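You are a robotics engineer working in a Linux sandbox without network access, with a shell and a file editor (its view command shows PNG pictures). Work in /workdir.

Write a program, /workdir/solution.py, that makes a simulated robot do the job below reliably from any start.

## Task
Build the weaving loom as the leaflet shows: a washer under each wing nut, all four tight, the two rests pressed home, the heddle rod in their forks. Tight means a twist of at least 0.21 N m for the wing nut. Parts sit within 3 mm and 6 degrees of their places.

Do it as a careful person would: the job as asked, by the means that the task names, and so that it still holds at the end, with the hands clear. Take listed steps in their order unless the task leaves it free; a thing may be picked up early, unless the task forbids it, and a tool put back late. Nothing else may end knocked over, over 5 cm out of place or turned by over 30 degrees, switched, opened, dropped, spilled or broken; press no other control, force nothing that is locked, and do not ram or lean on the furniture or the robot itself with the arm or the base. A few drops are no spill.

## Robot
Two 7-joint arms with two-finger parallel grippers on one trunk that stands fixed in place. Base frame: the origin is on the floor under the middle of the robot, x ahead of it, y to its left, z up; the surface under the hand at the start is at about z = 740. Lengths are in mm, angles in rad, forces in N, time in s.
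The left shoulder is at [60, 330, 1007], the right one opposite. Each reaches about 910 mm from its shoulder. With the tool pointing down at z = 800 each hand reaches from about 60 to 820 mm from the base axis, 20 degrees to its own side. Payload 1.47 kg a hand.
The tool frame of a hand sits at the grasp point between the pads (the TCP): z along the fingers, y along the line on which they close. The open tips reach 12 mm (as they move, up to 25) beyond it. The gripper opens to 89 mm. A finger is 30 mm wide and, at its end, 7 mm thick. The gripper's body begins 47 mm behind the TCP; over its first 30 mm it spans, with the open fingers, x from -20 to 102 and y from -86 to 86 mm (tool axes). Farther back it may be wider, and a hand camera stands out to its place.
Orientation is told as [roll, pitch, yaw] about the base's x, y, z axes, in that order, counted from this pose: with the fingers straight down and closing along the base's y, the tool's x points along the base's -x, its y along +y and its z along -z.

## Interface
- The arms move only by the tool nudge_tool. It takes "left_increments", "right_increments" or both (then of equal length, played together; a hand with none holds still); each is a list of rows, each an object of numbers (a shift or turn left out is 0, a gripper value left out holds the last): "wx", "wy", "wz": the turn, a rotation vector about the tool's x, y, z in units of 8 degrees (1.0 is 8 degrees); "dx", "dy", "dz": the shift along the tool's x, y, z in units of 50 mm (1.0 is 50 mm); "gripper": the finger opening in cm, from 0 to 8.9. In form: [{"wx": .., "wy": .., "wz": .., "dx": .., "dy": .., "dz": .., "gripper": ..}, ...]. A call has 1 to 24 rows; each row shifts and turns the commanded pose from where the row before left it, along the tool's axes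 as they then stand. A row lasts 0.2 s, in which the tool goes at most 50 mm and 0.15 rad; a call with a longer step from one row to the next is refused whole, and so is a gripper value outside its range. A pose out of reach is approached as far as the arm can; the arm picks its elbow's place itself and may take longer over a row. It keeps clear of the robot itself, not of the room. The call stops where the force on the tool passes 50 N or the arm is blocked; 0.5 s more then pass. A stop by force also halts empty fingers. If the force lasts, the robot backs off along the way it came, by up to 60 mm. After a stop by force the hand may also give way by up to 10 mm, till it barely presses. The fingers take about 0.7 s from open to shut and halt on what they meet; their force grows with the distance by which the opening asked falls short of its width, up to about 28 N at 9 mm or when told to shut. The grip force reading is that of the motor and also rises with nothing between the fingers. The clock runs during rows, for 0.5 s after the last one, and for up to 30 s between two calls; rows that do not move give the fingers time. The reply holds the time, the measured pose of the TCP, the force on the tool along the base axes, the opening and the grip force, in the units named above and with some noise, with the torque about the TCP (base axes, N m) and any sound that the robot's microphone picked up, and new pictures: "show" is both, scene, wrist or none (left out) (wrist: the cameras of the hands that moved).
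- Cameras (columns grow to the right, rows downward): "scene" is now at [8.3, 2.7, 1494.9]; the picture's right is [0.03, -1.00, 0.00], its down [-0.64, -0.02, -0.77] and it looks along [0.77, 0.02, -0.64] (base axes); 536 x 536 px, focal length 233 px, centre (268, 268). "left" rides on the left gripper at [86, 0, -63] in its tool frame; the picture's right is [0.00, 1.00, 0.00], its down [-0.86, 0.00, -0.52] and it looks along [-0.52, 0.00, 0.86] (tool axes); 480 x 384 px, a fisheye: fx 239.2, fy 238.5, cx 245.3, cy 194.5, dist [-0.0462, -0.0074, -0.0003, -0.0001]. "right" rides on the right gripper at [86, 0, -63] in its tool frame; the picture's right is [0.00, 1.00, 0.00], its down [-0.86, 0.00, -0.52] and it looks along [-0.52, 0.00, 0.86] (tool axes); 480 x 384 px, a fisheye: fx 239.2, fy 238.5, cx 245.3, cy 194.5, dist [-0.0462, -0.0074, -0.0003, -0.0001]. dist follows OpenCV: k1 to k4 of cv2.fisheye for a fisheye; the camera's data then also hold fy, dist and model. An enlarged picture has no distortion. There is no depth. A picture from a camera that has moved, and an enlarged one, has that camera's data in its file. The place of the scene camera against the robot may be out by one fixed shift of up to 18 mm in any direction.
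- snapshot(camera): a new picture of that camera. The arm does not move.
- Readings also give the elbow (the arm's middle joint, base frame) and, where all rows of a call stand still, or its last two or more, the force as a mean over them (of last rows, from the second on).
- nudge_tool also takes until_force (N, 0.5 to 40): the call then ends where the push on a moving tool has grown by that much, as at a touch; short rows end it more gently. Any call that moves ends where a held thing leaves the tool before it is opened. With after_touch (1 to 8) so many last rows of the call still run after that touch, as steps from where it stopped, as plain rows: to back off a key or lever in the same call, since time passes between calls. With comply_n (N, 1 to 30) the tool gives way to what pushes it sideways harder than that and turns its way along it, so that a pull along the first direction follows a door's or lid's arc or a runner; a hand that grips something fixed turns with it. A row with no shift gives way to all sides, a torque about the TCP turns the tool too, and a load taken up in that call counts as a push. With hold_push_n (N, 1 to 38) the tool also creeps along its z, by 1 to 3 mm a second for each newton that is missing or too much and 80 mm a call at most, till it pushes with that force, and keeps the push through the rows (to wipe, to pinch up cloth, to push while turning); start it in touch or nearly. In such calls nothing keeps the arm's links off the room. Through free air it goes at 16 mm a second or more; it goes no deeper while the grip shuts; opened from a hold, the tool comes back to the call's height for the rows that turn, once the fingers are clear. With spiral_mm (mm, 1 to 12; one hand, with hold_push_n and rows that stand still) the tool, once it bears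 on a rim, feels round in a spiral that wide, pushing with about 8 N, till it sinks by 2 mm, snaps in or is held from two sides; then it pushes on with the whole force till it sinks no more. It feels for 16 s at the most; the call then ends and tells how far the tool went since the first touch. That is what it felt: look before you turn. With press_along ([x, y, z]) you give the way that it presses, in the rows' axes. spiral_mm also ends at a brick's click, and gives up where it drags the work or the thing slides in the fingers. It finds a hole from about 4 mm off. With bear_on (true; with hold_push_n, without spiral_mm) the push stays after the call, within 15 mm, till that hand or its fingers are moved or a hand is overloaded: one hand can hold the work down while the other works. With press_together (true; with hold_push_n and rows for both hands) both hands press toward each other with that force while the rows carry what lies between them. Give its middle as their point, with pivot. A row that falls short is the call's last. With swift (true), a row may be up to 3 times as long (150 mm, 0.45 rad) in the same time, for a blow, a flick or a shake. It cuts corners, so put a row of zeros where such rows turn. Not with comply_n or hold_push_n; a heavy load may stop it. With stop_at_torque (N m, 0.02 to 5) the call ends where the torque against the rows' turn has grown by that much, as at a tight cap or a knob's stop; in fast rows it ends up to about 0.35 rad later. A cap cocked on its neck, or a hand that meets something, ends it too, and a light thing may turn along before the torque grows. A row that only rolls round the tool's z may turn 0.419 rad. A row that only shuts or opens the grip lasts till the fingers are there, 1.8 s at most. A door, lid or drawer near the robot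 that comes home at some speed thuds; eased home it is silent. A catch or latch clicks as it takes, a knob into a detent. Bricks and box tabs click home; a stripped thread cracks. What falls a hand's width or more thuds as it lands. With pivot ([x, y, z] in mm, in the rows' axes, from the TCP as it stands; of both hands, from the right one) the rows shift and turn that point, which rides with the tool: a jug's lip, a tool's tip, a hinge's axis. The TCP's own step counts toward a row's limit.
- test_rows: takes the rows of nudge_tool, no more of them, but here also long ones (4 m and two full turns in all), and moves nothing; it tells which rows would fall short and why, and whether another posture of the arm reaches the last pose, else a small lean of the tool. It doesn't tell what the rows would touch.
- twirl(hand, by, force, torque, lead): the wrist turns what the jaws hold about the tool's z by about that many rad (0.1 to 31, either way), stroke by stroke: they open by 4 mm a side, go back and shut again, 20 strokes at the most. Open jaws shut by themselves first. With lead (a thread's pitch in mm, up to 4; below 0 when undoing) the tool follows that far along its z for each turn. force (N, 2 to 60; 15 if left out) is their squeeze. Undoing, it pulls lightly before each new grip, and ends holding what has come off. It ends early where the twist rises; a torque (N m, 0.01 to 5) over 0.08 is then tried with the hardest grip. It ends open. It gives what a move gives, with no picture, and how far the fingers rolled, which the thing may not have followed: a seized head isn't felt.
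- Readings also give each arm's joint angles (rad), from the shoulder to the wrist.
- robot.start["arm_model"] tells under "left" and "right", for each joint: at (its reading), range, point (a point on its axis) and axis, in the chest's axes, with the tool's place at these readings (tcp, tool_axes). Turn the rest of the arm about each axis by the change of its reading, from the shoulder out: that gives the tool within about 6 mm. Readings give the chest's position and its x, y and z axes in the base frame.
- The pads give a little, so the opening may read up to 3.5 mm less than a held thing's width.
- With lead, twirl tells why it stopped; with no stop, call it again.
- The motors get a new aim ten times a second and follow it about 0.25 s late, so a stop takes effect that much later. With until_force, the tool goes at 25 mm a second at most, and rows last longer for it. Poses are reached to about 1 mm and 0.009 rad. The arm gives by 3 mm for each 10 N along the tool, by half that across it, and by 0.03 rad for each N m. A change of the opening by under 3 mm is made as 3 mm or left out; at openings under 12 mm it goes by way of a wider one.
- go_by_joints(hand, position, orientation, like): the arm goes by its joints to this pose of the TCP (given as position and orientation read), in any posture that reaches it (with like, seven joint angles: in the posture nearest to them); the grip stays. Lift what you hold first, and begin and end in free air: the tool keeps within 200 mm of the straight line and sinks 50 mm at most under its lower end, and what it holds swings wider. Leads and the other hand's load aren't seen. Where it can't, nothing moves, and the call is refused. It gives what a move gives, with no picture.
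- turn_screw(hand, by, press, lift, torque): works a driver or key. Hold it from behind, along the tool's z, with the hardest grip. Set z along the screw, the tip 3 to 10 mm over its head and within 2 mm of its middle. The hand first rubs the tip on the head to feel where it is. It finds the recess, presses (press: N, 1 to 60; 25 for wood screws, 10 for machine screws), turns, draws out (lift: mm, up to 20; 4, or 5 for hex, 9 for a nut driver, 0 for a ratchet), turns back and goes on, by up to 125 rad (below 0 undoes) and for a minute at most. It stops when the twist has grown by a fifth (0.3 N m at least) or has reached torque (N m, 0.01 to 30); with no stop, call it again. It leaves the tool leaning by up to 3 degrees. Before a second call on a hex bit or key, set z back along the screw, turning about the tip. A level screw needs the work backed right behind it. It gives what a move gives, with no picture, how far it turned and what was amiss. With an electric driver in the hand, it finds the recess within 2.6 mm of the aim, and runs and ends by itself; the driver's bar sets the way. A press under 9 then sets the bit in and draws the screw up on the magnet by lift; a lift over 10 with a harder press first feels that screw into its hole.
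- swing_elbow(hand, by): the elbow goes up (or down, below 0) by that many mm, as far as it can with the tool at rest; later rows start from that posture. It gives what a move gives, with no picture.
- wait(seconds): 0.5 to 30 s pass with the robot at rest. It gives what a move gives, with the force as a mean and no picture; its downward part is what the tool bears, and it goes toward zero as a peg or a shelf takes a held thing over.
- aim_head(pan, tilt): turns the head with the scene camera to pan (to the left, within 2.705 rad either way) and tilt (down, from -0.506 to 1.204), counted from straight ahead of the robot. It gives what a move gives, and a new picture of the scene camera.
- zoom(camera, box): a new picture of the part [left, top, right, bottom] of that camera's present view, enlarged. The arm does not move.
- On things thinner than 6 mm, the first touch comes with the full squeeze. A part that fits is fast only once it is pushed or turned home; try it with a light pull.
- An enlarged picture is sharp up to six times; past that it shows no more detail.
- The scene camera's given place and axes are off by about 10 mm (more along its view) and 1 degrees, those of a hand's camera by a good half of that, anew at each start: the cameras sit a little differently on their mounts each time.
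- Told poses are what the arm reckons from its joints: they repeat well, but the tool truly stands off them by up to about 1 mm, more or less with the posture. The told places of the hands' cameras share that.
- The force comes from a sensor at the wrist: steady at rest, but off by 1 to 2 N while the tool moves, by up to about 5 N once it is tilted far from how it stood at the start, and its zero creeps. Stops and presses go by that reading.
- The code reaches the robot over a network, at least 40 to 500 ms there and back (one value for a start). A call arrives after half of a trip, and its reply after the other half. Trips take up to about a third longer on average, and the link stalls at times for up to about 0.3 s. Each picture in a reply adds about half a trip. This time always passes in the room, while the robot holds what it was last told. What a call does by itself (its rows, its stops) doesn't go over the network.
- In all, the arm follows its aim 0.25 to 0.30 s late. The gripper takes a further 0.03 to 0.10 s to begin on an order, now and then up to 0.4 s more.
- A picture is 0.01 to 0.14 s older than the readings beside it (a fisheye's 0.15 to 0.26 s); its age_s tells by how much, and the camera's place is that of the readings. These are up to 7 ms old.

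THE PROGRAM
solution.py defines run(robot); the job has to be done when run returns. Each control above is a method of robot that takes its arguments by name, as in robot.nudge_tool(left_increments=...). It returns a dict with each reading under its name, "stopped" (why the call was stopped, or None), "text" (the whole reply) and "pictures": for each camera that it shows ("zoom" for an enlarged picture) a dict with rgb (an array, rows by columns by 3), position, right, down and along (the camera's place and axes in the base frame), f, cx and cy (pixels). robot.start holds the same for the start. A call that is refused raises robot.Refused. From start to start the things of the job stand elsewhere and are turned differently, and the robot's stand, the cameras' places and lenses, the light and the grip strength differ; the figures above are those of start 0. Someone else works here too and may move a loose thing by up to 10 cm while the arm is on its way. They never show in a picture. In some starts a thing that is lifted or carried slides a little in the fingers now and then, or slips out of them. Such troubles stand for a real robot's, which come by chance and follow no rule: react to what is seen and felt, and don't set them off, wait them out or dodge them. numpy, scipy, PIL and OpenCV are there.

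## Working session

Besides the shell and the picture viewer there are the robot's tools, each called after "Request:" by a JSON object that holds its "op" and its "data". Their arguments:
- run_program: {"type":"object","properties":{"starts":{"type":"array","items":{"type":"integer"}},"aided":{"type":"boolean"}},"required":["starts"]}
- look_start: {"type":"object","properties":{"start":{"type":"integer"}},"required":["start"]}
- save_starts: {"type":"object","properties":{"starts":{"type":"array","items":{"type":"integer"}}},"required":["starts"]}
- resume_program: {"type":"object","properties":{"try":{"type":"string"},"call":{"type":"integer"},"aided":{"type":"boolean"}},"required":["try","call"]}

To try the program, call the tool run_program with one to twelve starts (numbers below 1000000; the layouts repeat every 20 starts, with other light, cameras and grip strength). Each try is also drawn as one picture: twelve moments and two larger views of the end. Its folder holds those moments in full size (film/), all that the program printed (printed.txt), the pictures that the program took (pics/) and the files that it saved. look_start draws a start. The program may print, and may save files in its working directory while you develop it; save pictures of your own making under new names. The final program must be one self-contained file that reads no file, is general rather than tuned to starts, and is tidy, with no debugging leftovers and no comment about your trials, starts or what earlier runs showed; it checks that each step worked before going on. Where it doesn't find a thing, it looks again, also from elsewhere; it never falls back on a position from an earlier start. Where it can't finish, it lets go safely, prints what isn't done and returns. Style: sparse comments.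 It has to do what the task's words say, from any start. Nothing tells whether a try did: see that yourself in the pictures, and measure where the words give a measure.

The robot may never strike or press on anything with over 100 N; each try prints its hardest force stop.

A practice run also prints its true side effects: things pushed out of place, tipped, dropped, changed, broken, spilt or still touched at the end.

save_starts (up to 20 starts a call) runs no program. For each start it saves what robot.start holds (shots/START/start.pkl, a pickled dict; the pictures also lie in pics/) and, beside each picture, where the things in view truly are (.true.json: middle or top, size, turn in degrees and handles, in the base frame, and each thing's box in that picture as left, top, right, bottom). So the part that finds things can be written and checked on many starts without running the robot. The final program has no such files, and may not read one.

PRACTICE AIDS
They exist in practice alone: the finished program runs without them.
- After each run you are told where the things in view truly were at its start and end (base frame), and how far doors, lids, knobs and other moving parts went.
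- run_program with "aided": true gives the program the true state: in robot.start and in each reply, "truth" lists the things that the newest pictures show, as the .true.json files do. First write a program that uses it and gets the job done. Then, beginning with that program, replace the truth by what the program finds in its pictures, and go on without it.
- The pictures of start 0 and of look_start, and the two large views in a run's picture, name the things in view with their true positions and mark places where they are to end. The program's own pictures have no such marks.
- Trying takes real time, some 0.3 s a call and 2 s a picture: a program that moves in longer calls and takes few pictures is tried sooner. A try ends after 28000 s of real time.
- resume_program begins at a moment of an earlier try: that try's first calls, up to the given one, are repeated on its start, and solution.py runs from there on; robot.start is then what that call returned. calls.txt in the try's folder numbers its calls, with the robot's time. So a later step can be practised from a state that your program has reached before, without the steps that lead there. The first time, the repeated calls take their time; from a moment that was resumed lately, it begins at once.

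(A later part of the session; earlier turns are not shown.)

```bash
cd /workdir; cat plan.py; cat prog.py prog_x.py
```

```text
from hand import *
from collections import Counter, namedtuple
from itertools import islice, product

PAD_HALF, PAD_INSET = 14.5, 1.4
Carry = namedtuple('Carry', 'cost thing hand grip tool opening grasp goal release')


def both(*values):
    return (0.0,) + tuple(s * v for v in values for s in (1, -1))


def either_way(T):
    return [(0.0, T), (0.0, T @ HALF)]


def frames(R, places):
    T = np.tile(frame(R), (len(places), 1, 1))
    T[:, :3, 3] = places
    return T


def distance(boxes, P):
    """The least distance, along an axis, of these points from these boxes."""
    return min([np.maximum(b[:, 0] - P, P - b[:, 1]).max(1).min() for b in boxes]) if len(P) else np.inf


class Grip:
    """A way to hold a kind: the pads close along axis on an anchor, which lies one of these margins inside them."""

    def __init__(self, axis, width, anchors, margins, pitches=(0.0,), rolls=(0.0,), floor=1.5, cost=0.0, slack=14):
        self.axis, self.width, self.floor, self.slack = axis, width, floor, slack
        self.anchors = np.array(anchors, float)
        self.turns = [(turn([0, p, 0]), turn([r, 0, 0]), cost + 1.6 * abs(p) + 8 * abs(r)) for p, r in product(pitches, rolls)]
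        seats = np.array([(x, m) for m in margins for x in both(7.0, PAD_HALF - m)])
        self.seats = np.c_[seats[:, 0], np.zeros(len(seats)), tip_depth(width) - PAD_INSET - seats[:, 1]]
        self.seat_costs = 2 * (1 - seats[:, 1] / margins[0]) ** 2 + 0.6 * (seats[:, 0] / 12) ** 4
        tips = np.vstack([p[p[:, 2] > 0] for p in finger_parts(width)[:2]])
        tips = tips[np.abs(tips[:, 1]) > width / 2 + 3]
        body = np.vstack([box(*b) for b in hand_boxes(width + slack)[:4]])
        self.lows = np.vstack([tips, body])
        self.heights = np.r_[np.full(len(tips), floor), np.full(len(body), 5.0)]

    def poses(self, T):
        """Costs, tool poses, and those poses square to the thing, as it sits once the pads have closed."""
        anchors = apply(T, self.anchors)[:, None]
        costs = (np.linalg.norm(self.anchors - self.anchors[0], axis=1)[:, None] / 40 + self.seat_costs).ravel()
        for sign, (pitch, roll, cost) in product((1, -1), self.turns):
            y = sign * T[:3, :3] @ self.axis
            z = unit(y[2] * y - UP)
            square = np.stack([np.cross(y, z), y, z], 1) @ pitch
            if abs(y[2]) < 0.7 and abs((square @ roll)[2, 1]) < 0.6:
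                yield (costs + cost,) + tuple(frames(R, (anchors - self.seats @ R.T).reshape(-1, 3)) for R in (square @ roll, square))


def bar_grip(width, height, margins):
    return Grip(Y, width, [(x, 0, height) for x in both(25, 50, 70)], margins, both(0.15, 0.3, 0.45), both(0.1, 0.2, 0.3))


LEANS = both(0.15, 0.3, 0.45, 0.6, 0.75, 0.9, 1.05, 1.17)
NUT_WINGS = Grip(Y, 2.5, [(0, 0, 14.5)], [3.8])
GRIPS = {
    rail: [bar_grip(32, 10, [5.5, 3, 1])],
    beam: [bar_grip(30, 8, [4.5, 2, 0.5])],
    rod: [bar_grip(22, 0, [6.5, 4.5, 3])],
    washer: [Grip(Y, 18.06, [(0, 0, 0.8)], [3.0, 2.3], both(0.12, 0.25, 0.38, 0.5))],
    nut: [Grip(X, 31.8, [(0, 0, NUT_TIP)], [4, 3, 2.5, 2.1, 1.7], LEANS, both(0.1, 0.2), floor=-0.2, slack=9)],
    rest: [Grip(X, 40, [(0, 0, z) for z in (24, 16, 31)], [7, 5, 4, 3], LEANS, both(0.15), floor=0.8),
           Grip(Y, 16, [(0, 0, 17)], [7, 4], LEANS, cost=0.3),
           Grip(UP, 50, [(0, 0, 13)], [5, 3], both(0.2), cost=3.0)],
}
LYING = {nut: turn([np.radians(116), 0, 0]), rest: turn([np.pi / 2, 0, 0])}


class Planner:
    def __init__(self, bench, hands):
        self.bench, self.hands = bench, hands
        self.failed = []

    def clear_of_room(self, grip, tools):
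        clear = (tools[:, 2, 2] < -0.22) & ((tools[:, 2, :3] @ grip.lows.T - grip.heights).min(1) + tools[:, 2, 3] >= TABLE_Z)
        P = grip.lows @ tools[clear, :3, :3].transpose(0, 2, 1) + tools[clear, None, :3, 3]
        clear[clear] = ((P[..., 2] - self.bench.ground(P, 1.5) >= grip.heights) & (P[..., 0] < self.bench.wall)).all(1)
        return clear

    def crowding(self, grip, tool, own, others):
        """A cost for how little room the hand has there, and the opening that suits it; None if it has no room."""
        back = inv(tool)
        own, others = apply(back, own), apply(back, others)
        others = others[(np.abs(others - [35, 0, -50]) < [80, 90, 110]).all(1)]
        for slack, cost in ((grip.slack, 0.0), (8, 0.3), (5.5, 1.0)):
            boxes = hand_boxes(grip.width + slack)
            fingers = boxes[[5, 6, 8, 9]]
            fingers[0, 1, 0], fingers[2, 1, 1] = grip.width / 2, -grip.width / 2
            fingers[[0, 2], 2, 1] = tip_depth(grip.width)
            near = min(distance(fingers, others), distance(boxes[[0, 1, 2, 3, 4, 7, 10]], np.vstack([own, others])) - 3)
            if near > (3.0 if slack > 6 else 0.8):
                return cost + 0.3 * max(3 - near, 0), grip.width + slack
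        return None

    def strain(self, hand, tool, load=None):
        """A cost for how hard the pose is on the arm; None if it is out of reach or the arm would touch something."""
        q = hand.arm.posture(tool) if hand.arm.slack(tool) > 7 else None
        if q is None:
            return None
        centres, radii = hand.arm.balls(q)
        centres += tool[:3, 3] - hand.arm.forward(q)[0][:3, 3]
        room = min((centres[:, 2] - radii - self.bench.ground(centres, 40)).min(), (self.bench.wall - centres[:, 0] - radii).min())
        low = centres[:, 2] - radii < SWING_Z
        if low.any():
            room = min([room] + [(t.gap(centres[low]) - radii[low]).min() for t in self.bench.things if t is not load]
                       + [(600 - np.abs(centres[low, 1] - self.bench.board[1, 3]) - radii[low]).min()])
        if room < 12:
            return None
        tried = sum(h is hand and angle_of(T[:3, :3].T @ tool[:3, :3]) < 0.2 and np.linalg.norm((T - tool)[:3, 3]) < 15 for h, T in self.failed)
        return (max(25 - hand.arm.slack(tool), 0) / 25 + max(abs(q[6]) - 2.4, 0) + max(30 - room, 0) / 30
                + 0.05 * np.abs(q - LIKED).sum() + 1.2 * tried)

    def surroundings(self, thing, place):
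        return np.vstack([t.points for t in self.bench.near(place, 260, [thing])] + [np.zeros((1, 3))])

    def carries(self, thing, T, goals, grips, hands=None, limit=np.inf):
        """The cheapest way to take the thing at T and bring it to one of the (cost, pose) goals with one grip."""
        picks = []
        for grip in grips if goals else ():
            for costs, tools, squares in grip.poses(T):
                picks += [(costs[k], grip, tools[k], squares[k]) for k in np.flatnonzero(self.clear_of_room(grip, tools))]
        points = thing.kind.points[::3]
        others = self.surroundings(thing, T[:3, 3])
        goal_costs, poses = np.array([g[0] for g in goals]), np.array([g[1] for g in goals])
        around, best = {}, None
        for cost, grip, tool, square in sorted(picks, key=lambda p: p[0]):
            if cost + goal_costs.min() >= limit - 0.5:
                break
            ends = poses @ inv(T) @ square
            end_costs = goal_costs + 0.5 * np.arccos(np.clip(-ends[:, 2, 2], -1, 1))
            ks = np.flatnonzero(self.clear_of_room(grip, ends) & (cost + end_costs < limit))
            room = self.crowding(grip, tool, apply(T, points), others) if len(ks) else None
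            for hand in (hands or self.hands) if room else ():
                near = ks[hand.arm.slack(ends[ks]) > 7]
                strain = self.strain(hand, tool) if len(near) else None
                if strain is None:
                    continue
                there = inv(hand.aim) @ tool
                so_far = cost + room[0] + strain + 0.5 * (angle_of(there[:3, :3]) > 0.3 or np.linalg.norm(there[:3, 3]) > 120)
                for k in near[np.argsort(end_costs[near])]:
                    if so_far + end_costs[k] >= limit - 0.2:
                        break
                    strain = self.strain(hand, ends[k], thing)
                    if strain is not None and so_far + end_costs[k] + strain < limit:
                        if k not in around:
                            around[k] = self.surroundings(thing, poses[k][:3, 3])
                        release = self.crowding(grip, ends[k], apply(poses[k], points), around[k])
                        total = so_far + end_costs[k] + strain + release[0] if release else np.inf
                        if total < limit:
                            best, limit = Carry(total, thing, hand, grip, tool, room[1], inv(square) @ T, poses[k], release[1]), total
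        return best

    def laid(self, kind, R, place):
        """The pose with these axes that has the middle over the place and the lowest point on the ground."""
        T = frame(R, np.r_[place[:2], 0] - R @ kind.middle)
        return lifted(T, self.bench.ground(place) - apply(T, kind.shape.V)[:, 2].min())

    def free_places(self, count, thing=None):
        """Bare places on the table before the board, the handiest first."""
        long = thing is not None and thing.kind.radius > 60
        places = apply(self.bench.board, grid([-235, -275, -315, -355], np.arange(-400, 401, 50.0), 0).reshape(-1, 3))
        reach = np.linspace(-1, 1, 15)[:, None] * Y * (thing.kind.radius if long else 30)
        others = [t for t in self.bench.things if t is not thing or not long]
        handy = [440, thing.middle[1] if long else 0]
        free = []
        for p in sorted(places, key=lambda p: np.linalg.norm(p[:2] - handy)):
            if (len(free) < count and p[0] > 310 and all(np.linalg.norm(p - other) > 70 for other in free)
                    and min(t.gap(p + reach).min() for t in others) > (45 if long else 60)):
                free.append(p)
        return free

    def resting_poses(self, thing, count):
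        """Poses on bare places in which the thing lies steadily."""
        if thing.kind is washer:
            places = [apply(self.bench.board, [x, STRIP_Y, 8]) for x in np.arange(-120, 61, 30.0)]
            return [frame(self.bench.board[:3, :3], p) for p in places
                    if np.linalg.norm(thing.middle - p) > 20 and all(t.gap(p)[0] > 18 for t in self.bench.all(washer) if t is not thing)]
        if thing.kind in LYING:
            turns = [rz(a) @ LYING[thing.kind] for a in np.arange(8) * np.pi / 4]
        else:
            turns = [rz(np.pi / 2)]
        return [self.laid(thing.kind, R, p) for p in self.free_places(count, thing) for R in turns]

    def resting_goals(self, thing):
        return [goal for T in self.resting_poses(thing, 3) for goal in either_way(T)]

    def upright_goals(self):
        """Poses on a bare place from which a wing nut that is let go comes to stand on its foot."""
        return [(2 * tilt ** 2, self.laid(nut, rz(yaw) @ turn([tilt, 0, 0]), p)) for p in self.free_places(5)
                for yaw in np.arange(12) * np.pi / 6 for tilt in both(0.3, 0.45, 0.56, 0.65, 0.72)]

    def cheapest(self, things, goals_of, grips, limit=np.inf):
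        best = None
        for thing in things:
            best = self.carries(thing, thing.T, goals_of(thing), grips, limit=best.cost if best else limit) or best
        return best

    def first_carry(self, things, goals, grips):
        """A carry of one of the things to a goal, else to a place from which one is possible; and whether it is the former."""
        def stops(thing):
            found = []
            for T in self.resting_poses(thing, 3):
                onward = self.carries(thing, T, goals, grips, limit=7) if len(found) < 12 else None
                found += [(onward.cost + 1.5, T @ way) for way in (np.eye(4), HALF)] if onward else []
            return found

        direct = self.cheapest(things, lambda thing: goals, grips, 9)
        if direct and direct.cost < 5.5:
            return direct, True
        stop = self.cheapest(things, stops, GRIPS[things[0].kind], direct.cost if direct else 14)
        return (stop, False) if stop else (direct, True)

    def has_room(self, thing, T):
        """Whether the hand could come straight down around the thing at T."""
        grip, own, others = GRIPS[thing.kind][0], apply(T, thing.kind.points[::3]), self.surroundings(thing, T[:3, 3])
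        return any(self.crowding(grip, tool, own, others) for _, tools, _ in islice(grip.poses(T), 1)
                   for tool in tools[self.clear_of_room(grip, tools)])

    def slides(self, thing):
        """Cost, direction and length of the slides that would bring the thing into the open."""
        points, others = thing.points[::3], self.bench.near(thing.middle, 110, [thing])
        for yaw, length in product(np.arange(16) * np.pi / 8, (20, 40, 60)):
            d = rz(yaw) @ X
            gaps = [min([t.gap(points + s * d).min() for t in others] + [25]) for s in np.linspace(0, length, 7)]
            after = points + length * d
            outside = (np.abs(apply(inv(self.bench.board), after)[:, :2]) - [180, 440]).max(1)
            if min(gaps) > min(gaps[0], 1) - 1.5 and after[:, 0].max() < self.bench.wall - 40 and (outside.max() < -5 or outside.min() > 8):
                ends = (self.laid(thing.kind, rz(a) @ thing.T[:3, :3], thing.middle + length * d) for a in both(0.5))
                yield length / 40 + d[0] / 3 - gaps[-1] / 10 - 1.5 * sum(self.has_room(thing, T) for T in ends), d, length

    def push(self, things):
        """The cost, thing, hand and ends of the best stroke by which the shut fingers push a thing into the open."""
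        boxes, sole, best = hand_boxes(0), box((-16, 16), (-7, 7), (0,)), None
        slides = sorted(((*slide, thing) for thing in things for slide in self.slides(thing)), key=lambda s: s[0])
        for (cost, d, length, thing), quarter, aside in product(slides, range(4), both(5, 10)):
            cost += abs(aside) / (20, 10)[quarter % 2 == 0] + 0.3 * (quarter % 2 == 0)
            if best and cost > best[0] - 0.3:
                continue
            R = pointing(np.arctan2(d[1], d[0]) + quarter * np.pi / 2)
            line = thing.middle + aside * np.cross(UP, d) + np.arange(-70, length + 1, 2.0)[:, None] * d
            floor = self.bench.ground((line[15:, None] + sole @ R.T).reshape(-1, 3), 2).max()
            tools = frames(R, line * [1, 1, 0] + (floor + 1.5 + tip_depth(0)) * UP)
            touch = next((k for k, T in enumerate(tools) if distance(boxes, apply(inv(T), thing.points[::3])) < 0), 0)
            stroke, others = tools[touch - 3:touch + length // 2 + 1], self.surroundings(thing, thing.middle)
            if touch < 3 or min(distance(boxes, apply(inv(T), others)) for T in stroke[::4]) < 2:
                continue
            for hand in self.hands:
                strains = [self.strain(hand, T) for T in stroke[[0, -1]]]
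                if None not in strains and (best is None or cost + max(strains) < best[0]):
                    best = cost + max(strains), thing, hand, stroke[0], stroke[-1]
        return best

def main(robot):
    j = D.job = Loom(robot)
    j.build()
    j.free_hands()
    for h in j.busy: j.park(h)
    sys.stdout.write('left: ' + ', '.join(w for w, *_ in j.undone())[:200])

def main(robot):
    j = D.job = Loom(robot)
    k = max(START, 0) % 12 if START >= 0 else D.n
    corner = (0, 2, 1, 3)[k % 4] + 1
    full = j.undone
    def undone():
        for item in full():
            w = item[0]
            if ('washer' in w or 'wing nut' in w) and (int(w[-1]) != corner or now() > 700): continue
            if w == 'check the frame' and len(j.built()) == 8: continue
            yield item
    j.undone = undone
    plain = j.tighten
    def tighten(hand):
        say('TIGHTEN mode', k); truth(hand, 'nut|rail', 300)
        if k >= 8:
            r = plain(hand); rep(hand, 'after'); hand.follow([hand.aim] * 3); rep(hand, 'still')
        else:
            push, target = ((20, 0.35), (20, 0.5), (20, 0.7), (20, 1.0), (4, 0.35), (10, 0.4), (30, 0.6), (20, 0.4))[k]
            hand.follow([hand.aim] * 4, hold_push_n=push); zero = hand.reading('ft_torque')[2]; y0 = yaw_of(hand.pose); out = []; r = False
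            for i in range(30):
                if hand.winding < -2.85: break
                hand.follow(hand.rolled(0.045), pause=2, hold_push_n=push)
                m = hand.reading('ft_torque')[2] - zero; out.append(f'{wrap(yaw_of(hand.pose) - y0):.3f}:{m:.2f}')
                if abs(m) > target: r = True; break
            say('CURVE', push, *out); hand.aim = hand.pose
        hand.look(hand.pose[:3, 3], 60); truth(hand, 'nut|rail', 300)
        return r or now() > 650
    j.tighten = tighten
    for name in ('put_rest', 'press_rest'):
        def loud(*a, f=getattr(j, name)):
            D.verbose = True
            try: return f(*a)
            finally: D.verbose = False
        setattr(j, name, loud)
    D.limit = 1000
    j.build()
    j.free_hands()
    for h in j.busy: j.park(h)
    sys.stdout.write('left: ' + ', '.join(w for w, *_ in j.undone())[:200])
```

```bash
cd /workdir; cat dev.py dry.py; cat lf lg
```

```text
import pickle, os, time, traceback, functools, sys, io
np.set_printoptions(precision=2, suppress=True, linewidth=200)
_LOG = open('dev.log', 'w')
_PKL = open('log.pkl', 'wb')
class D: limit = 1700; verbose = False; met = fitmet = best = 0; truth = []; job = None; calls = 0; views = 0; depth = 0; t0 = time.time()
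def now(): return D.job.state['time_s'] if D.job else 0
def say(*a):
    print(f'{now():6.1f} #{D.calls}' + ' ' * D.depth, *a, file=_LOG, flush=True)
import re as _re
START = int(_re.search(r'start(\d+)', os.getcwd()).group(1)) if _re.search(r'start(\d+)', os.getcwd()) else -1
def six(T):
    return np.r_[T[:3,3], Rot.from_matrix(T[:3,:3]).as_rotvec()*100]
def pose_text(T):
    return f'{T[:3,3].round(1)} yaw {np.degrees(np.arctan2(T[1,0],T[0,0])):.1f} tilt {np.degrees(np.arccos(np.clip(T[2,2],-1,1))):.1f}'
def brief(a):
    if isinstance(a, Thing): return f'<{a.kind.name} {pose_text(a.T)}>'
    if isinstance(a, (Hand, Kind)): return a.name
    if isinstance(a, Carry):
        e = a.goal @ inv(a.grasp); lean = lambda T: np.degrees(np.arcsin(T[2,0])).round()
        return f'<{a.thing.middle.round()} {a.hand.name} c{a.cost:.1f} w{a.grip.width:.0f}+{a.opening-a.grip.width:.0f} p{lean(a.tool):.0f}/r{np.degrees(np.arcsin(a.tool[2,1])):.0f}->p{lean(e):.0f} {a.goal[:3,3].round()}>'
    if isinstance(a, np.ndarray): return str(a[:3,3].round(1)) if a.shape == (4,4) else str(a.round(2).tolist()) if a.size < 10 else '..'
    if isinstance(a, tuple): return '(' + ' '.join(map(brief, a)) + ')'
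    if isinstance(a, (list, View, dict)): return '..'
    if isinstance(a, float): return f'{a:.2f}'
    return str(a) if not hasattr(a, '__dict__') else ''
def rep(h, tag=''):
    say(tag, h.pose[:3,3], 'aim', (h.aim-h.pose)[:3,3].round(1), 'w', h.opening, 'F', h.reading('wrist_force'), 'M', h.reading('ft_torque')[2], 'J7', h.joints[6])
def trace(cls, name, after=None, quiet=False):
    f = getattr(cls, name)
    @functools.wraps(f)
    def g(self, *a, **k):
        if not quiet: say(name, *map(brief, a)); D.depth += 1
        t = time.process_time()
        try: r = f(self, *a, **k)
        finally: D.depth -= not quiet
        if after: after(self, r, *a, **k)
        elif quiet: say(name, *map(brief, a), '->', brief(r), f'{time.process_time()-t:.1f}s')
        return r
    setattr(cls, name, g)
def world():
    return [(t.kind.name, t.T.copy(), t.built and (t.slot, t.offset, t.fast)) for t in D.job.bench.things] if D.job and D.job.bench else []
def _zoomed(h, v, *a):
    v.id = D.views; D.views += 1
    pickle.dump(dict(tag='view', id=v.id, hand=h.name, jpg=cv2.imencode('.png', v.rgb)[1], T=v.T, told=v.told, f=v.f, c=v.c, k=v.k, cast=v.cast, tool=v.tool, opening=h.opening, time=now(), world=world()), _PKL); _PKL.flush()
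def keep_world(tag):
    pickle.dump(dict(tag='world', why=tag, id=D.views, world=world(), fix={h.name:(h.fix,h.cast,h.mount) for h in D.job.hands}), _PKL); _PKL.flush()
trace(Hand, 'zoom', _zoomed, True)
def _called(h, r, control, **k):
    extra = [l for l in h.state['text'].split('\n') if not _re.match(r'(time_s|left_|right_|chest|head pan|\w+ joints allow|stopped in)', l) and l.strip() and not _re.search(r'stops so far|^hardest', l)]
    if r or extra: say('  !', control, r, '|', ' '.join(extra)[:260], 'q', h.joints.round(1).tolist() if 'lean' in str(r) or 'block' in str(r) else '')
    if 'hold_push_n' in k or 'stop_at_torque' in k or D.verbose: rep(h, '   ' + ' '.join(f'{a}={b}' for a, b in k.items() if 'incr' not in a))
trace(Hand, 'call', _called, True)
for n in ('survey','study','clasp','put','put_aside','put_back','push','make_room','find_frame'):
    if hasattr(Loom, n): trace(Loom, n)
trace(Planner, 'first_carry', None, True)
trace(Loom, 'audit', lambda s, r: say('audit', [brief(t) for t in r], 'built', len(s.built()), (apply(inv(s.site), s.stud_tops()) - CORNERS)[2:, :2].round(1).tolist() if s.mounted(rail, 0) and s.mounted(rail, 1) else ''), True)
trace(Loom, 'lower', lambda s, r, h, g, *a, **k: say('lower', f'{r:.2f}', 'miss', (h.pose-g)[:2,3], 'F', h.reading('wrist_force'), 'w', h.opening), True)
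trace(Hand, 'grip', lambda h, r, o: say('grip', round(o,1), h.opening) if h.opening > o + 1.5 or o < 9 and h.opening < 5 else None, True)
def _fit(b, r, views, thing, *a, **k): D.met = r[1]; D.best = max(D.best, r[1])
trace(Bench, 'fit', _fit, True)
def _best(b, r, *a, **k): D.met = r[1]
trace(Bench, 'best_pose', _best, True); trace(Bench, 'held_pose', _best, True)
def wrap_measure(name):
    f = getattr(Loom, name)
    def g(self, hand, *a):
        thing = a[0] if a else hand.load
        before = thing.T.copy() if a else hand.grasp.copy(); v = D.views
        try: return f(self, hand, *a)
        finally:
            new = thing.T if a else hand.grasp
            say(name, f'v{v}', hand.name[0], brief(thing) if a else f'w {hand.opening} ' + pose_text(new), 'd', six(inv(before) @ new).round(1), f'met {D.met:.2f}'); keep_world(name)
    setattr(Loom, name, g)
wrap_measure('inspect'); wrap_measure('regard')
def _studied(s, r, thing):
    keep_world('study'); say('  ', f'v{D.views-2}', f'met {D.met:.2f}', *[brief(t) for t in s.bench.all(thing.kind) if np.linalg.norm(t.middle - thing.middle) < 2 * thing.kind.radius])
trace(Loom, 'study', _studied, True)
def _refit(self, views, point, *a):
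    before = self.site
    try: return _refit0(self, views, point, *a)
    finally: say('refit', f'v{D.views-len(views)}', (apply(self.site @ inv(before), point) - point).round(1), f'{np.degrees(yaw_of(self.site @ inv(before))):.1f} met {D.fitmet:.2f}'); keep_world('refit')
_refit0 = Loom.refit; Loom.refit = _refit
def print(*a, **k):
    say('PRINT', *a) if 'file' not in k else __builtins__['print'](*a, **k) if isinstance(__builtins__, dict) else __builtins__.print(*a, **k)
def _stock(s, r, views):
    keep_world('stock'); say('stock', 'board', six(s.bench.board), *[six(h.fix) for h in s.hands])
    for t in s.bench.things[1:]:
        if t.kind is not washer or len(s.bench.all(washer)) < 4: say('   ', brief(t), t.built)
trace(Loom, 'take_stock', _stock, True)
def _gauged(s, r, views, kind, slot):
    if r is None and not s.mounted(kind, slot) and D.best < 0.35: return
    say('gauge', f'v{views[0].id}', kind.name, slot, f'met {D.best:.2f}', None if r is None else (r - s.place(kind, slot))[:3, 3].round(1)); keep_world('gauge')
_gauge0 = Loom.gauge
def _gauge(s, *a):
    D.best = 0; r = _gauge0(s, *a); _gauged(s, r, *a); return r
Loom.gauge = _gauge
def _step(name):
    f = getattr(Loom, name)
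    def g(s, *a):
        if D.depth_step == 0: say('STEP', name, *map(brief, a))
        D.depth_step += 1
        try: r = f(s, *a)
        finally: D.depth_step -= 1
        if D.depth_step == 0:
            save(D.calls)
            if name in ('start_nut', 'screw_on', 'press_rest', 'put_rest', 'put_rod') and D.truth: truth(s.busy[0], 'nut|rail|beam|rest|rod', 300)
        return r
    setattr(Loom, name, g)
D.depth_step = 0
for n in ('begin','lay_rail','check','slide_rail','lay_beam','put_washer','start_nut','screw_on','put_rest','press_rest','put_rod'): _step(n)
_fitf = fit
def fit(*a, **k):
    r = _fitf(*a, **k); D.fitmet = r[1]; return r
class Counting:
    def __init__(self, robot): self.__dict__['robot'] = robot
    def __getattr__(self, n):
        a = getattr(self.robot, n)
        if n in ('start', 'Refused'): return a
        def g(**k):
            D.calls += 1
            if now() > D.limit: raise RuntimeError('dev time limit')
            r = a(**k)
            if r.get('truth'): D.truth = r['truth']
            return r
        return g
def truth(h, word, within=150):
    ts = D.truth if isinstance(D.truth, list) else D.truth.get('things', [])
    say('   TRUTH', *[f"{t['name'].split()[-1]} {t['centre']} y{t['yaw']} t{t['tilt']};" for t in ts if _re.search(word, t['name']) and np.linalg.norm(h.pose[:2, 3] - t['centre'][:2]) < (25 if 'nut' in t['name'] else within)])
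def save(tag):
    j = D.job; path = os.path.abspath(f'state_{tag}.pkl')
    pickle.dump(dict(calls=D.calls, things=[(t.kind.name, t.T, t.built, t.studied, t.slot, t.offset, t.fast) for t in j.bench.things],
        hands=[dict(mount=h.mount, fix=h.fix, cast=h.cast, aim=h.aim, grasp=h.grasp, load=j.bench.things.index(h.load) if h.load else None, lens=h.lens.__dict__) for h in j.hands],
        busy=[h.name for h in j.busy], state={k: v for k, v in j.state.items() if k != 'pictures'}, extra={k: v for k, v in j.__dict__.items() if k not in ('robot','state','hands','busy','bench','planner','carry') and not callable(v)}), open(path, 'wb'))
def restore(robot, path):
    d = pickle.load(open(path, 'rb')); j = Loom.__new__(Loom); j.__dict__.update(d['extra']); j.robot = robot; j.carry = None
    j.state = d['state']; j.state.update({k: v for k, v in robot.start.items() if k != 'pictures'})
    kinds = {k.name: k for k in (rail, beam, rod, washer, nut, rest, holders)}
    j.bench = Bench.__new__(Bench); j.bench.things = []
    for k, T, b, s, slot, offset, fast in d['things']:
        t = Thing(kinds[k], T, b); t.offset, t.fast = offset, fast; t.studied = s; t.slot = slot; j.bench.things.append(t)
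    j.bench.holders = j.bench.things[0]; j.hands = []
    for name, hd in zip(('left', 'right'), d['hands']):
        h = Hand.__new__(Hand); h.robot, h.state, h.name, h.side = robot, j.state, name, 1 if name == 'left' else -1
        h.arm = Arm(j.state['arm_model'][name], j.state['chest position']); h.__dict__.update(hd); h.rested = False; h.lens = View.__new__(View); h.lens.__dict__.update(hd['lens'])
        h.load = None if hd['load'] is None else j.bench.things[hd['load']]; j.hands.append(h)
    j.busy = [h for h in j.hands if h.name in d['busy']]; j.planner = Planner(j.bench, j.hands); D.calls = d['calls']; D.job = j
    return j
def run(robot):
    try: main(Counting(robot))
    except Exception: say(traceback.format_exc()); sys.stdout.write('CRASH ' + traceback.format_exc().strip().split(chr(10))[-1][:150])
    say('END real', round(time.time() - D.t0), 'cpu', round(time.process_time()))
import os,sys,pickle,json,time
os.makedirs('tmp/dry',exist_ok=True); src=open('solution.py').read(); root=os.getcwd(); os.chdir('tmp/dry'); exec(compile(src,root+'/solution.py','exec')); os.chdir(root)
def truths(n):
    out=[]
    for m in [n%20]+[k for k in (20,21,40,1007) if k%20==n%20]:
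      for cam in ('scene','right','left'):
        for a in json.load(open(f'shots/{m}/pics/000_{cam}.true.json'))['things']:
            if not any(b['name']==a['name'] and np.linalg.norm(np.subtract(a['centre'],b['centre']))<6 for b in out): out.append(a)
    return out
def true_world(n):
    tr=truths(n); r=[a for a in tr if a['name']=='heddle rod'][0]
    b=Bench.__new__(Bench); b.holders=Thing(holders,frame(p=[r['centre'][0]+10,r['centre'][1]+187,749.]),True); b.things=[b.holders]
    for a in tr:
        k={'loom rail':rail,'warp beam':beam,'heddle rod':rod,'wing nut':nut,'heddle rest':rest}.get(a['name'])
        if k:
            R=rz(np.radians(a['yaw']+180))@turn([-np.radians(a['tilt']),0,0]); R=np.eye(3) if k is rod else R; t=Thing(k,frame(R,a['centre']-R@k.middle))
            h=b.height_over_support(t,())
            if abs(h)<1.5: t.T=lifted(t.T,-h)
            b.things.append(t)
    b.things+=[Thing(washer,b.board@frame(p=[x,STRIP_Y,8])) for x in (-120,-60,0,60)]
    if n<10 and os.path.exists(f'runs/016_start12{n}/state_studied.pkl'):
        b.things=[t for t in b.things if t.kind is not nut]+[Thing(nut,T) for k,T,*_ in pickle.load(open(f'runs/016_start12{n}/state_studied.pkl','rb'))['things'] if k=='wing nut']
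    for x in (-150,105,50):
        if len(b.all(nut))<4: b.things.append(Thing(nut,Planner(b,[]).laid(nut,LYING[nut],apply(b.board,[x,-300,0]))))
    return b
class Fake:
    class Refused(Exception): pass
    def __init__(s,n):
        s.start=pickle.load(open(f'shots/{n}/start.pkl','rb')); s.st=dict(s.start); s.t=0; s.strokes=0; s.twist=0; s.worst=99
        s.arm={h:Arm(s.start['arm_model'][h],s.start['chest position']) for h in ('left','right')}
        s.q={h:np.array(s.st[h+'_joint angles']) for h in s.arm}; s.aim={h:s.arm[h].forward(s.q[h])[0] for h in s.arm}
        for h in s.arm: s.tell(h)
        s.start=dict(s.st)
    def tell(s,h,stopped=None,text=''):
        T=s.arm[h].forward(s.q[h])[0]
        s.st.update({h+'_position':T[:3,3],h+'_orientation':Rot.from_matrix(T[:3,:3]@DOWN).as_euler('xyz'),h+'_joint angles':s.q[h],h+'_ft_torque':[0,0,s.twist],'time_s':s.t,'stopped':stopped,'text':text})
        return dict(s.st)
    def check(s,h):
        if D.job and D.job.bench:
            c,r=s.arm[h].balls(s.q[h]); low=c[:,2]-r<SWING_Z
            if low.any():
                g=min([(t.gap(c[low])-r[low]).min() for t in D.job.bench.things if t is not D.job.hands[h=='right'].load]+[(c[:,2]-r-D.job.bench.ground(c)).min()])
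                if g<3: say('ARM NEAR',round(g))
    def nudge_tool(s,**k):
        h='left' if 'left_increments' in k else 'right'; rows=k[h+'_increments']; text=''; stopped=None; s.t+=0.8
        assert 1<=len(rows)<=24
        for r in rows:
            d=np.array([r.get(a,0) for a in ('dx','dy','dz')])*50; w=np.array([r.get(a,0) for a in ('wx','wy','wz')])*np.radians(8); s.t+=0.2
            if np.linalg.norm(d)>50 or np.linalg.norm(w)>(0.419 if not d.any() and not w[:2].any() else 0.15): raise s.Refused(f'long row {r}')
            s.aim[h]=s.aim[h]@frame(turn(w),d); q=s.arm[h].solve(s.aim[h],s.q[h])
            if q is None: text='out of reach '+str(s.q[h].round(1)); s.aim[h]=s.arm[h].forward(s.q[h])[0]; break
            s.q[h]=q
            if abs(w[2]-0.045)<1e-3 and not d.any(): s.twist+=0.1
            if 'gripper' in r:
                o=r['gripper']*10; s.twist=0; s.t+=0.6
                if getattr(D,'width',0) and o<D.width: o=D.width
                s.st[h+'_gripper_width']=o
        s.check(h)
        if 'stop_at_torque' in k and abs(w[2])<0.15: stopped='torque'
        return s.tell(h,stopped,text)
    def go_by_joints(s,hand,position,orientation,like):
        a,b=s.q[hand],np.array(like); p=np.array([s.arm[hand].forward(q)[0][:3,3] for q in np.linspace(a,b,30)])
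        t=np.clip((p-p[0])@(p[-1]-p[0])/max((p[-1]-p[0])@(p[-1]-p[0]),1e-6),0,1); dev=np.linalg.norm(p-p[0]-t[:,None]*(p[-1]-p[0]),axis=1).max()
        if dev>190 or min(p[0,2],p[-1,2])-p[:,2].min()>45: say('REFUSED',dev); raise s.Refused('far')
        for q in np.linspace(a,b,8): s.q[hand]=q; s.check(hand)
        s.aim[hand]=s.arm[hand].forward(b)[0]; s.t+=1.5+np.abs(a-b).max()*1.2; D.jumps=getattr(D,'jumps',0)+1; return s.tell(hand)
def blank(h,*a):
    v=copy(h.lens); v.tool=h.pose; v.T=h.pose@h.mount; return v
Hand.zoom=blank
Bench.fit=lambda s,views,thing,*a,**k:(thing.T,1.0)
def bp(s,views,kind,middle,skip=(),guess=None,held=False,**k):
    t=Thing(kind,guess)
    if kind is nut and not held and guess[2,2]>0.68: t.T=D.job.planner.laid(nut,rz(yaw_of(guess)),t.middle)
    return t,1.0
Bench.best_pose=bp
Bench.search=lambda s,views,kind,n,*a:(s.things.extend(D.group),D.group)[1]
_st=Loom.study
def study(s,thing):
    D.group=[t for t in s.bench.all(thing.kind,built=False) if not t.studied and np.linalg.norm(t.middle-thing.middle)<2*thing.kind.radius]; _st(s,thing)
Loom.study=study
def fit(place,spread,*a,**k): place(np.zeros(len(spread))); return np.zeros(len(spread))+1e-9,1.0
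def agreement(*a): return 1.0
Bench.held_pose=lambda s,views,thing,p:(thing.T,1.0)
def gauge(s,views,kind,slot):
    t=s.mounted(kind,slot); return t and t.T
Loom.gauge=gauge
_ga=Loom.grip_anew
def grip_anew(s,*a):
    D.width=2.5
    try: return _ga(s,*a)
    finally: D.width=0
Loom.grip_anew=grip_anew
_cl=Loom.clasp
def clasp(s,c):
    D.width=c.grip.width
    try: return _cl(s,c)
    finally: D.width=0
Loom.clasp=clasp
Loom.survey=lambda s:None
_pf=Loom.push
def push(s,t,*a):
    T=t.T; _pf(s,t,*a); say('pushed',brief(t),(t.T-T)[:2,3].round())
    if t.kind in LYING: t.T=s.planner.laid(t.kind,rz(yaw_of(t.T))@LYING[t.kind],t.middle)
Loom.push=push
_sv=save
def save(k):
    os.chdir('tmp/dry'); _sv(0); os.chdir(root)
def prepare(s): s.bench=true_world(D.n); s.planner=Planner(s.bench,s.hands); s.busy=list(s.hands); [setattr(h,'aim',h.pose) for h in s.hands]
Loom.prepare=prepare
if __name__=='__main__':
  for n in eval(sys.argv[1]):
    D.n=n; D.jumps=0; _LOG=open(f'tmp/dry/{n}.log','w'); t=time.process_time(); f=Fake(n)
    try: main(f)
    except Exception: sys.stdout.write(traceback.format_exc()[-900:])
    L=open(f'tmp/dry/{n}.log').read()
    sys.stdout.write(f"\n{n}: t {f.t:.0f} cpu {time.process_time()-t:.0f} jumps {D.jumps} "+' '.join(f'{w}:{L.count(w)}' for w in ('clasp','pushed','put_aside','PRINT','REFUSED','ARM NEAR','out of reach') if L.count(w)))
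#!/bin/bash
./lg $1 $2 $3 400 | grep -v 'hand=\|TRUTH\|stock board' | sed -E 's/! nudge_tool//; s/hold_push_n/P/; s/stop_at_torque/T/; s/ aim \[[^]]*\]//; s/the commanded pose.*//; s/^ ?([0-9]+)\.[0-9] #[0-9]+/\1/; s/first_carry -> //' | cut -c1-${4:-120}; echo
#!/bin/bash
# lg RUN t0 t1 width
awk -v a=${2:-0} -v b=${3:-99999} '$1+0>=a && $1+0<=b' runs/$1*/dev.log | grep -v 'the force on the tool changed\|SAVED\|^ *[0-9.]* #[0-9]* *<' | sed -E 's/ +/ /g; s/\[ /[/g; s/ \]/]/g; s/\.\. //g' | cut -c1-${4:-170}
```

```bash
cd /workdir; ls runs | tail -14; ./lf 024_start168 880 1000 200 | head -60
```

```text
023_start168
023_start186
024_start151
024_start153
024_start154
024_start157
024_start158
024_start159
024_start160
024_start161
024_start164
024_start167
024_start168
024_start186
890 refit v150 [0.3 -0.8 0.] 0.3 met 0.86
890 gauge v150 beam 1 met 0.99 [-0. -0.2 -0.2]
890 audit [] built 7 [[0.4, 1.4], [-1.6, 1.5]]
890 STEP put_rest 1
890 study <rest [656.7 -351.5 761.9] yaw -94.0 tilt 0.0>
904 [381.1 519. 980.4] w 88.8 F [-0.1 -0.1 0.1] M 0.0 J7 -0.414
910 [596.2 -350.2 874.] w 88.8 F [0.5 0.5 -0.4] M -0.01 J7 -0.079
912 [595.8 -280.1 874.] w 88.8 F [0.7 0.4 0.] M -0.01 J7 0.065
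912 PRINT a rest is not where it was
912 survey
938 refit v156 [-0.6 0.6 0.] -0.1 met 0.84
965 refit v174 [0.5 -0.5 0.] 0.0 met 0.87
965 gauge v174 beam 1 met 0.98 [-0. -0. -0.2]
965 audit [] built 7 [[-0.0, 1.1], [-1.6, 1.1]]
965 STEP put_rest 1
965 study <rest [657.6 -351.5 762.1] yaw -93.7 tilt 0.0>
979 [379.6 520.9 981.3] w 88.8 F [0. 0.1 0.3] M -0.01 J7 -0.421
985 [595.6 -350.2 873.2] w 88.8 F [0.2 0.5 0.1] M -0.02 J7 -0.089
987 [595.4 -280.4 873.6] w 88.8 F [0.1 0.5 0.] M -0.01 J7 0.054
987 PRINT a rest is not where it was
987 survey
```

```bash
cd /workdir; cat see.py; cat t_show.py devview.py; ./lg 024_start168 0 110 200 | grep -n 'rest\|stock' | head; grep -n 'rest' runs/024_start168/dev.log | cut -c1-200 | head -40
```

```text
from parts import *
from functools import lru_cache
from numpy.lib.stride_tricks import sliding_window_view

CELLS = 20


def grid(xs, ys, z):
    x, y = np.meshgrid(xs, ys, indexing='ij')
    return np.stack([x, y, np.full(x.shape, z)], -1)


def silhouette(shape, uv, size):
    """The area that the shape covers, from the pixels of its corners."""
    mask, first = np.zeros(size[::-1], np.uint8), 0
    uv = np.int32(np.clip(uv, -4000, 4000) * 16)
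    for part in shape.parts:
        cv2.fillConvexPoly(mask, cv2.convexHull(uv[first:first + len(part)]), 1, shift=4)
        first += len(part)
    return mask


def covered(view, items, uv, grow=1):
    """Which of these pixels show one of the (shape, pose) items."""
    mask = np.zeros(view.size[::-1], np.uint8)
    for shape, T in items:
        corners = apply(T, shape.V)
        if apply(inv(view.T), corners)[:, 2].min() > 5:
            mask |= silhouette(shape, view.project(corners), view.size)
    return sample(cv2.dilate(mask, np.ones((2 * grow + 1,) * 2, np.uint8)), uv) > 0


def evidence(view, kind, P, known):
    """For each point: 1 where the view shows the kind's colour, -1 where it shows another, 0 where it cannot tell."""
    uv = view.project(P)
    level = 2 * kind.colour(view.hues(uv)) - 1
    alike = covered(view, [(t.kind.shape, t.T) for t in known if t.kind.colour is kind.colour], uv, 2)
    behind = covered(view, [(t.kind.shape, t.T) for t in known] + view.hidden_by[:1], uv)
    return np.float32(np.where(behind, np.maximum(level, 0), level) * (view.inside(uv) & ~alike))


def top_view(views, P, level):
    """A map over the points, each taken from the view that has it nearest and most in the middle."""
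    out, best = np.full(P.shape[:2], -1, np.float32), np.zeros(P.shape[:2])
    for view in views:
        uv = view.project(P)
        worth = view.inside(uv) * (1.3 - np.abs(2 * uv / view.size - 1).max(-1)) / ((P - view.T[:3, 3]) ** 2).sum(-1) ** 2
        use = worth > best
        use[use] = ~covered(view, view.hidden_by[:1], uv[use]) if use.any() else False
        if use.any():
            out[use], best[use] = level(view, P[use]), worth[use]
    return out


def best_bar(level, P, length, width, yaws, rim=8.0):
    """Score, place and yaw of the rectangle that stands out most on the map."""
    cell = P[1, 0, 0] - P[0, 0, 0]
    n = int(np.hypot(length, width) / 2 + rim) // int(cell) + 1
    spread = grid(*[np.arange(-n, n + 1) * cell] * 2, 0)
    found = []
    for yaw in yaws:
        outside = (np.abs(spread @ rz(yaw))[..., :2] - [length / 2, width / 2]).max(-1)
        inner, outer = outside < 0, (outside > 3) & (outside < 3 + rim)
        score = cv2.filter2D(level, -1, np.float32(inner / inner.sum() - 0.4 * outer / outer.sum()), borderType=cv2.BORDER_REPLICATE)
        found.append((score.max() / 1.4, P[np.unravel_index(score.argmax(), score.shape)], yaw))
    return max(found, key=lambda f: f[0])


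@lru_cache(None)
def templates(kind):
    """The kind's silhouettes in all its turns, as a camera 200 mm away sees them."""
    i = np.arange(220) + 0.5
    tilt, around = np.arccos(1 - 2 * i / len(i)), np.pi * (1 + 5 ** 0.5) * i
    turns = np.concatenate([Rot.from_euler('ZYZ', np.stack([around, tilt, np.full(len(i), roll)], 1)).as_matrix()
                            for roll in np.arange(14) * np.pi / 14])
    masks = []
    for R in turns:
        corners = (kind.shape.V - kind.middle) @ R.T
        uv = corners[:, :2] * 200 / (200 + corners[:, 2:]) * CELLS / kind.radius + CELLS
        fine = silhouette(kind.shape, 2 * uv + 0.5, (4 * CELLS + 2,) * 2)
        masks.append(fine.reshape(2 * CELLS + 1, 2, -1, 2).sum((1, 3), dtype=np.uint8).ravel())
    return turns, np.array(masks)


def same_turn(A, B, within):
    return min(angle_of(A.T @ B), angle_of(A.T @ B @ rz(np.pi))) < within


def match(view, kind, middle, known, slack=8.0, keep=10):
    """The poses near that point whose silhouettes best cover the kind's colour."""
    along = unit(middle - view.T[:3, 3])
    right = unit(np.cross(view.T[:3, 1], along))
    axes = np.stack([right, np.cross(along, right), along], 1)
    cell = kind.radius / CELLS
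    n = int(slack / cell) + 1
    spread = grid(*[np.arange(-CELLS - n, CELLS + n + 1) * cell] * 2, 0).transpose(1, 0, 2)
    patch = evidence(view, kind, middle + spread @ axes.T, known)
    windows = sliding_window_view(patch, (2 * CELLS + 1,) * 2).reshape((2 * n + 1) ** 2, -1).T
    turns, masks = templates(kind)
    scores = np.vstack([np.float32(chunk) @ windows for chunk in np.array_split(masks, 8)])
    poses = []
    for k in np.argsort(-scores.max(1))[:400]:
        R = axes @ turns[k]
        if not any(same_turn(R, T[:3, :3], 0.4) for T in poses):
            row, column = divmod(scores[k].argmax(), 2 * n + 1)
            poses.append(frame(R, middle + axes @ [column - n, row - n, 0] * cell - R @ kind.middle))
            if len(poses) == keep:
                break
    return poses


def agreement(view, thing, known):
    """How well the thing's silhouette and the patch of its colour overlap, from 0 to 1."""
    kind, eye = thing.kind, view.T[:3, 3]
    across = unit(np.cross(view.T[:3, 1], thing.middle - eye))
    axes = np.stack([across, unit(np.cross(thing.middle - eye, across)), np.zeros(3)])
    P = thing.middle + grid(*[np.linspace(-1.15, 1.15, 70) * kind.radius] * 2, 0) @ axes
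    level = evidence(view, kind, P, known)
    inside = covered(view, [(kind.shape, thing.T)], view.project(P), 0)
    near = cv2.dilate(np.uint8(inside), np.ones((13, 13), np.uint8)) > 0
    hit, empty, left = level[inside].clip(0).sum(), -level[inside].clip(None, 0).sum(), level[near & ~inside].clip(0).sum()
    return hit / (hit + empty + 0.5 * left + 0.1 * inside.sum() + 1e-6)


def ring_map(view, P):
    """How much a washer's two rims stand out around each point of the map."""
    cell = P[1, 0, 0] - P[0, 0, 0]
    uv = view.project(P)
    shade = np.log(sample(view.smooth, uv) + 15)
    r = np.linalg.norm(grid(*[np.arange(-int(13 / cell), int(13 / cell) + 1) * cell] * 2, 0), axis=-1)

    def step(a, b):
        return cv2.filter2D(shade, -1, np.float32(a / a.sum() - b / b.sum()))

    outer, inner = step((r > 7) & (r < 8.6), (r > 9.6) & (r < 11.2)), step((r > 3.9) & (r < 5.5), r < 2.8)
    body = np.float32((r > 4.2) & (r < 8.2))
    mean = cv2.filter2D(shade, -1, body / body.sum())
    mottle = np.sqrt(np.maximum(cv2.filter2D(shade ** 2, -1, body / body.sum()) - mean ** 2, 0).sum(-1))
    return np.minimum(np.linalg.norm(outer, axis=-1), np.linalg.norm(inner, axis=-1)) / (mottle + 0.05) * view.inside(uv, 20)
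from devview import *
ims=[]
for a in sys.argv[2:]:
    run,ids=a.split(':'); ids=eval('['+ids+']'); show('runs/'+run,ids,'tmp/w.png',nc=len(ids),size=320)
    im=cv2.imread('tmp/w.png')[...,::-1]; ims+=[im[:,320*k:320*k+320] for k in range(len(ids))]
tile(ims,int(sys.argv[1]),'tmp/v.png')
from devfit import *
from plan import *
import sys
KINDS={k.name:k for k in (rail,beam,rod,washer,nut,rest,holders)}
def getview(d):
    d=dict(d); d['rgb']=cv2.imdecode(d['jpg'],1); return unkeep(d)
def views_of(run):
    L=load(run); return {d['id']:d for d in L if d['tag']=='view'},[d for d in L if d['tag']=='world']
def bench_of(world):
    b=Bench.__new__(Bench); b.things=[Thing(KINDS[k],T,bu) for k,T,bu in world]; b.holders=b.things[0]; return b
def show(run,ids,name='tmp/v.png',nc=3,size=420,overlay=True):
    V,W=views_of(run); ims=[]
    for i in ids:
        v=getview(V[i]); after=[w for w in W if w['id']>i]; world=after[0]['world'] if after else V[i]['world']
        b=bench_of(world)
        im=v.rgb.copy()
        if overlay:
            for t in b.things:
                if v.inside(v.project(t.points)).any() and apply(inv(v.T),t.points)[:,2].min()>5:
                    for q,o in zip(*edge_points(v.behind([u for u in b.things if u is not t and u.gap(t.middle)[0]<200]),t.kind.shape,t.T,7)[3:6:2]):
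                        cv2.circle(im,tuple(int(a) for a in q.round()),1,(255,0,0) if o else (0,255,0),-1)
        im=cv2.resize(im,(size,size*im.shape[0]//im.shape[1]),interpolation=cv2.INTER_AREA); cv2.putText(im,str(i),(4,18),0,0.6,(255,255,0),2); ims.append(im)
    tile(ims,nc,name)
if __name__=='__main__':
    show('runs/'+sys.argv[1],eval(sys.argv[2]),nc=int(sys.argv[3]) if len(sys.argv)>3 else 3,size=int(sys.argv[4]) if len(sys.argv)>4 else 420,overlay=len(sys.argv)<6)
2: 60.4 #48 stock board [638.96 20.48 749. 0. -0. 0.24] [1.36 -1.04 -9.77 0.18 0.88 0.48] [1.85 -3.41 2.11 -1.01 -0.03 0.16]
25: self.take_stock([view for hand in self.hands for view in self.overview(hand, self.surveys)])
12:  60.4 #48     <rest [ 707.8 -374.9  757.3] yaw 132.7 tilt 90.5> False
13:  60.4 #48     <rest [ 657.4 -351.5  761.9] yaw -93.8 tilt 0.0> False
97: 387.6 #253      <rest [ 661.3 -337.5  788.3] yaw 136.2 tilt 125.8> False
169: 708.6 #384 STEP put_rest 0
170: 708.6 #384 study <rest [ 661.3 -337.5  788.3] yaw 136.2 tilt 125.8>
177: 722.3 #392    v121 met 0.70 <rest [ 707.5 -376.   757. ] yaw 132.5 tilt 89.8>
181: 737.2 #395 inspect v123 r <rest [ 707.8 -377.5  757.1] yaw 132.8 tilt 90.2> d [-1.4 -0.1  0.7 -0.7 -0.6  0. ] met 0.59
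200: 768.9 #409  inspect v126 r <rest [394.6  13.  748. ] yaw -45.2 tilt 89.9> d [-1.4 -1.8  1.  -1.7 -0.1  0.1] met 0.68
203: 772.4 #411 inspect v127 r <rest [395.2  13.  748. ] yaw -45.2 tilt 89.2> d [ 0.4  0.   0.4  1.2 -0.   0. ] met 0.57
232: 813.3 #434    TRUTH rail [676.0, 54.0, 773.0] y-91.0 t0; beam [586.0, 174.0, 781.0] y-1.0 t0; beam [583.0, -62.0, 781.0] y-1.0 t0; rod [629.0, -167.0, 760.0] y-90.0 t11; rest [676.0, 54.0, 783.0]
233: 813.3 #434 STEP press_rest 0
253: 846.9 #450 gauge v131 rest 0 met 0.63 [ 0.7 -0.6 -0.5]
254: 846.9 #450    TRUTH rail [679.0, 53.0, 773.0] y-91.0 t0; beam [590.0, 173.0, 781.0] y-1.0 t0; beam [585.0, -63.0, 781.0] y-1.0 t0; rod [629.0, -167.0, 760.0] y-90.0 t11; rest [679.0, 53.0, 782.0]
255: 846.9 #450 STEP put_rest 1
256: 846.9 #450 PRINT a rest is missing
268: 890.5 #486      <rest [679.3  53.  769.9] yaw -90.9 tilt 0.5> True
273: 890.5 #486      <rest [ 656.7 -351.5  761.9] yaw -94.0 tilt 0.0> False
274: 890.5 #486 STEP put_rest 1
275: 890.5 #486 study <rest [ 656.7 -351.5  761.9] yaw -94.0 tilt 0.0>
281: 912.3 #493 PRINT a rest is not where it was
293: 965.6 #531      <rest [679.2  53.  769.9] yaw -90.9 tilt 0.5> True
298: 965.6 #531      <rest [ 657.6 -351.5  762.1] yaw -93.7 tilt 0.0> False
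299: 965.6 #531 STEP put_rest 1
300: 965.6 #531 study <rest [ 657.6 -351.5  762.1] yaw -93.7 tilt 0.0>
306: 987.3 #538 PRINT a rest is not where it was
```

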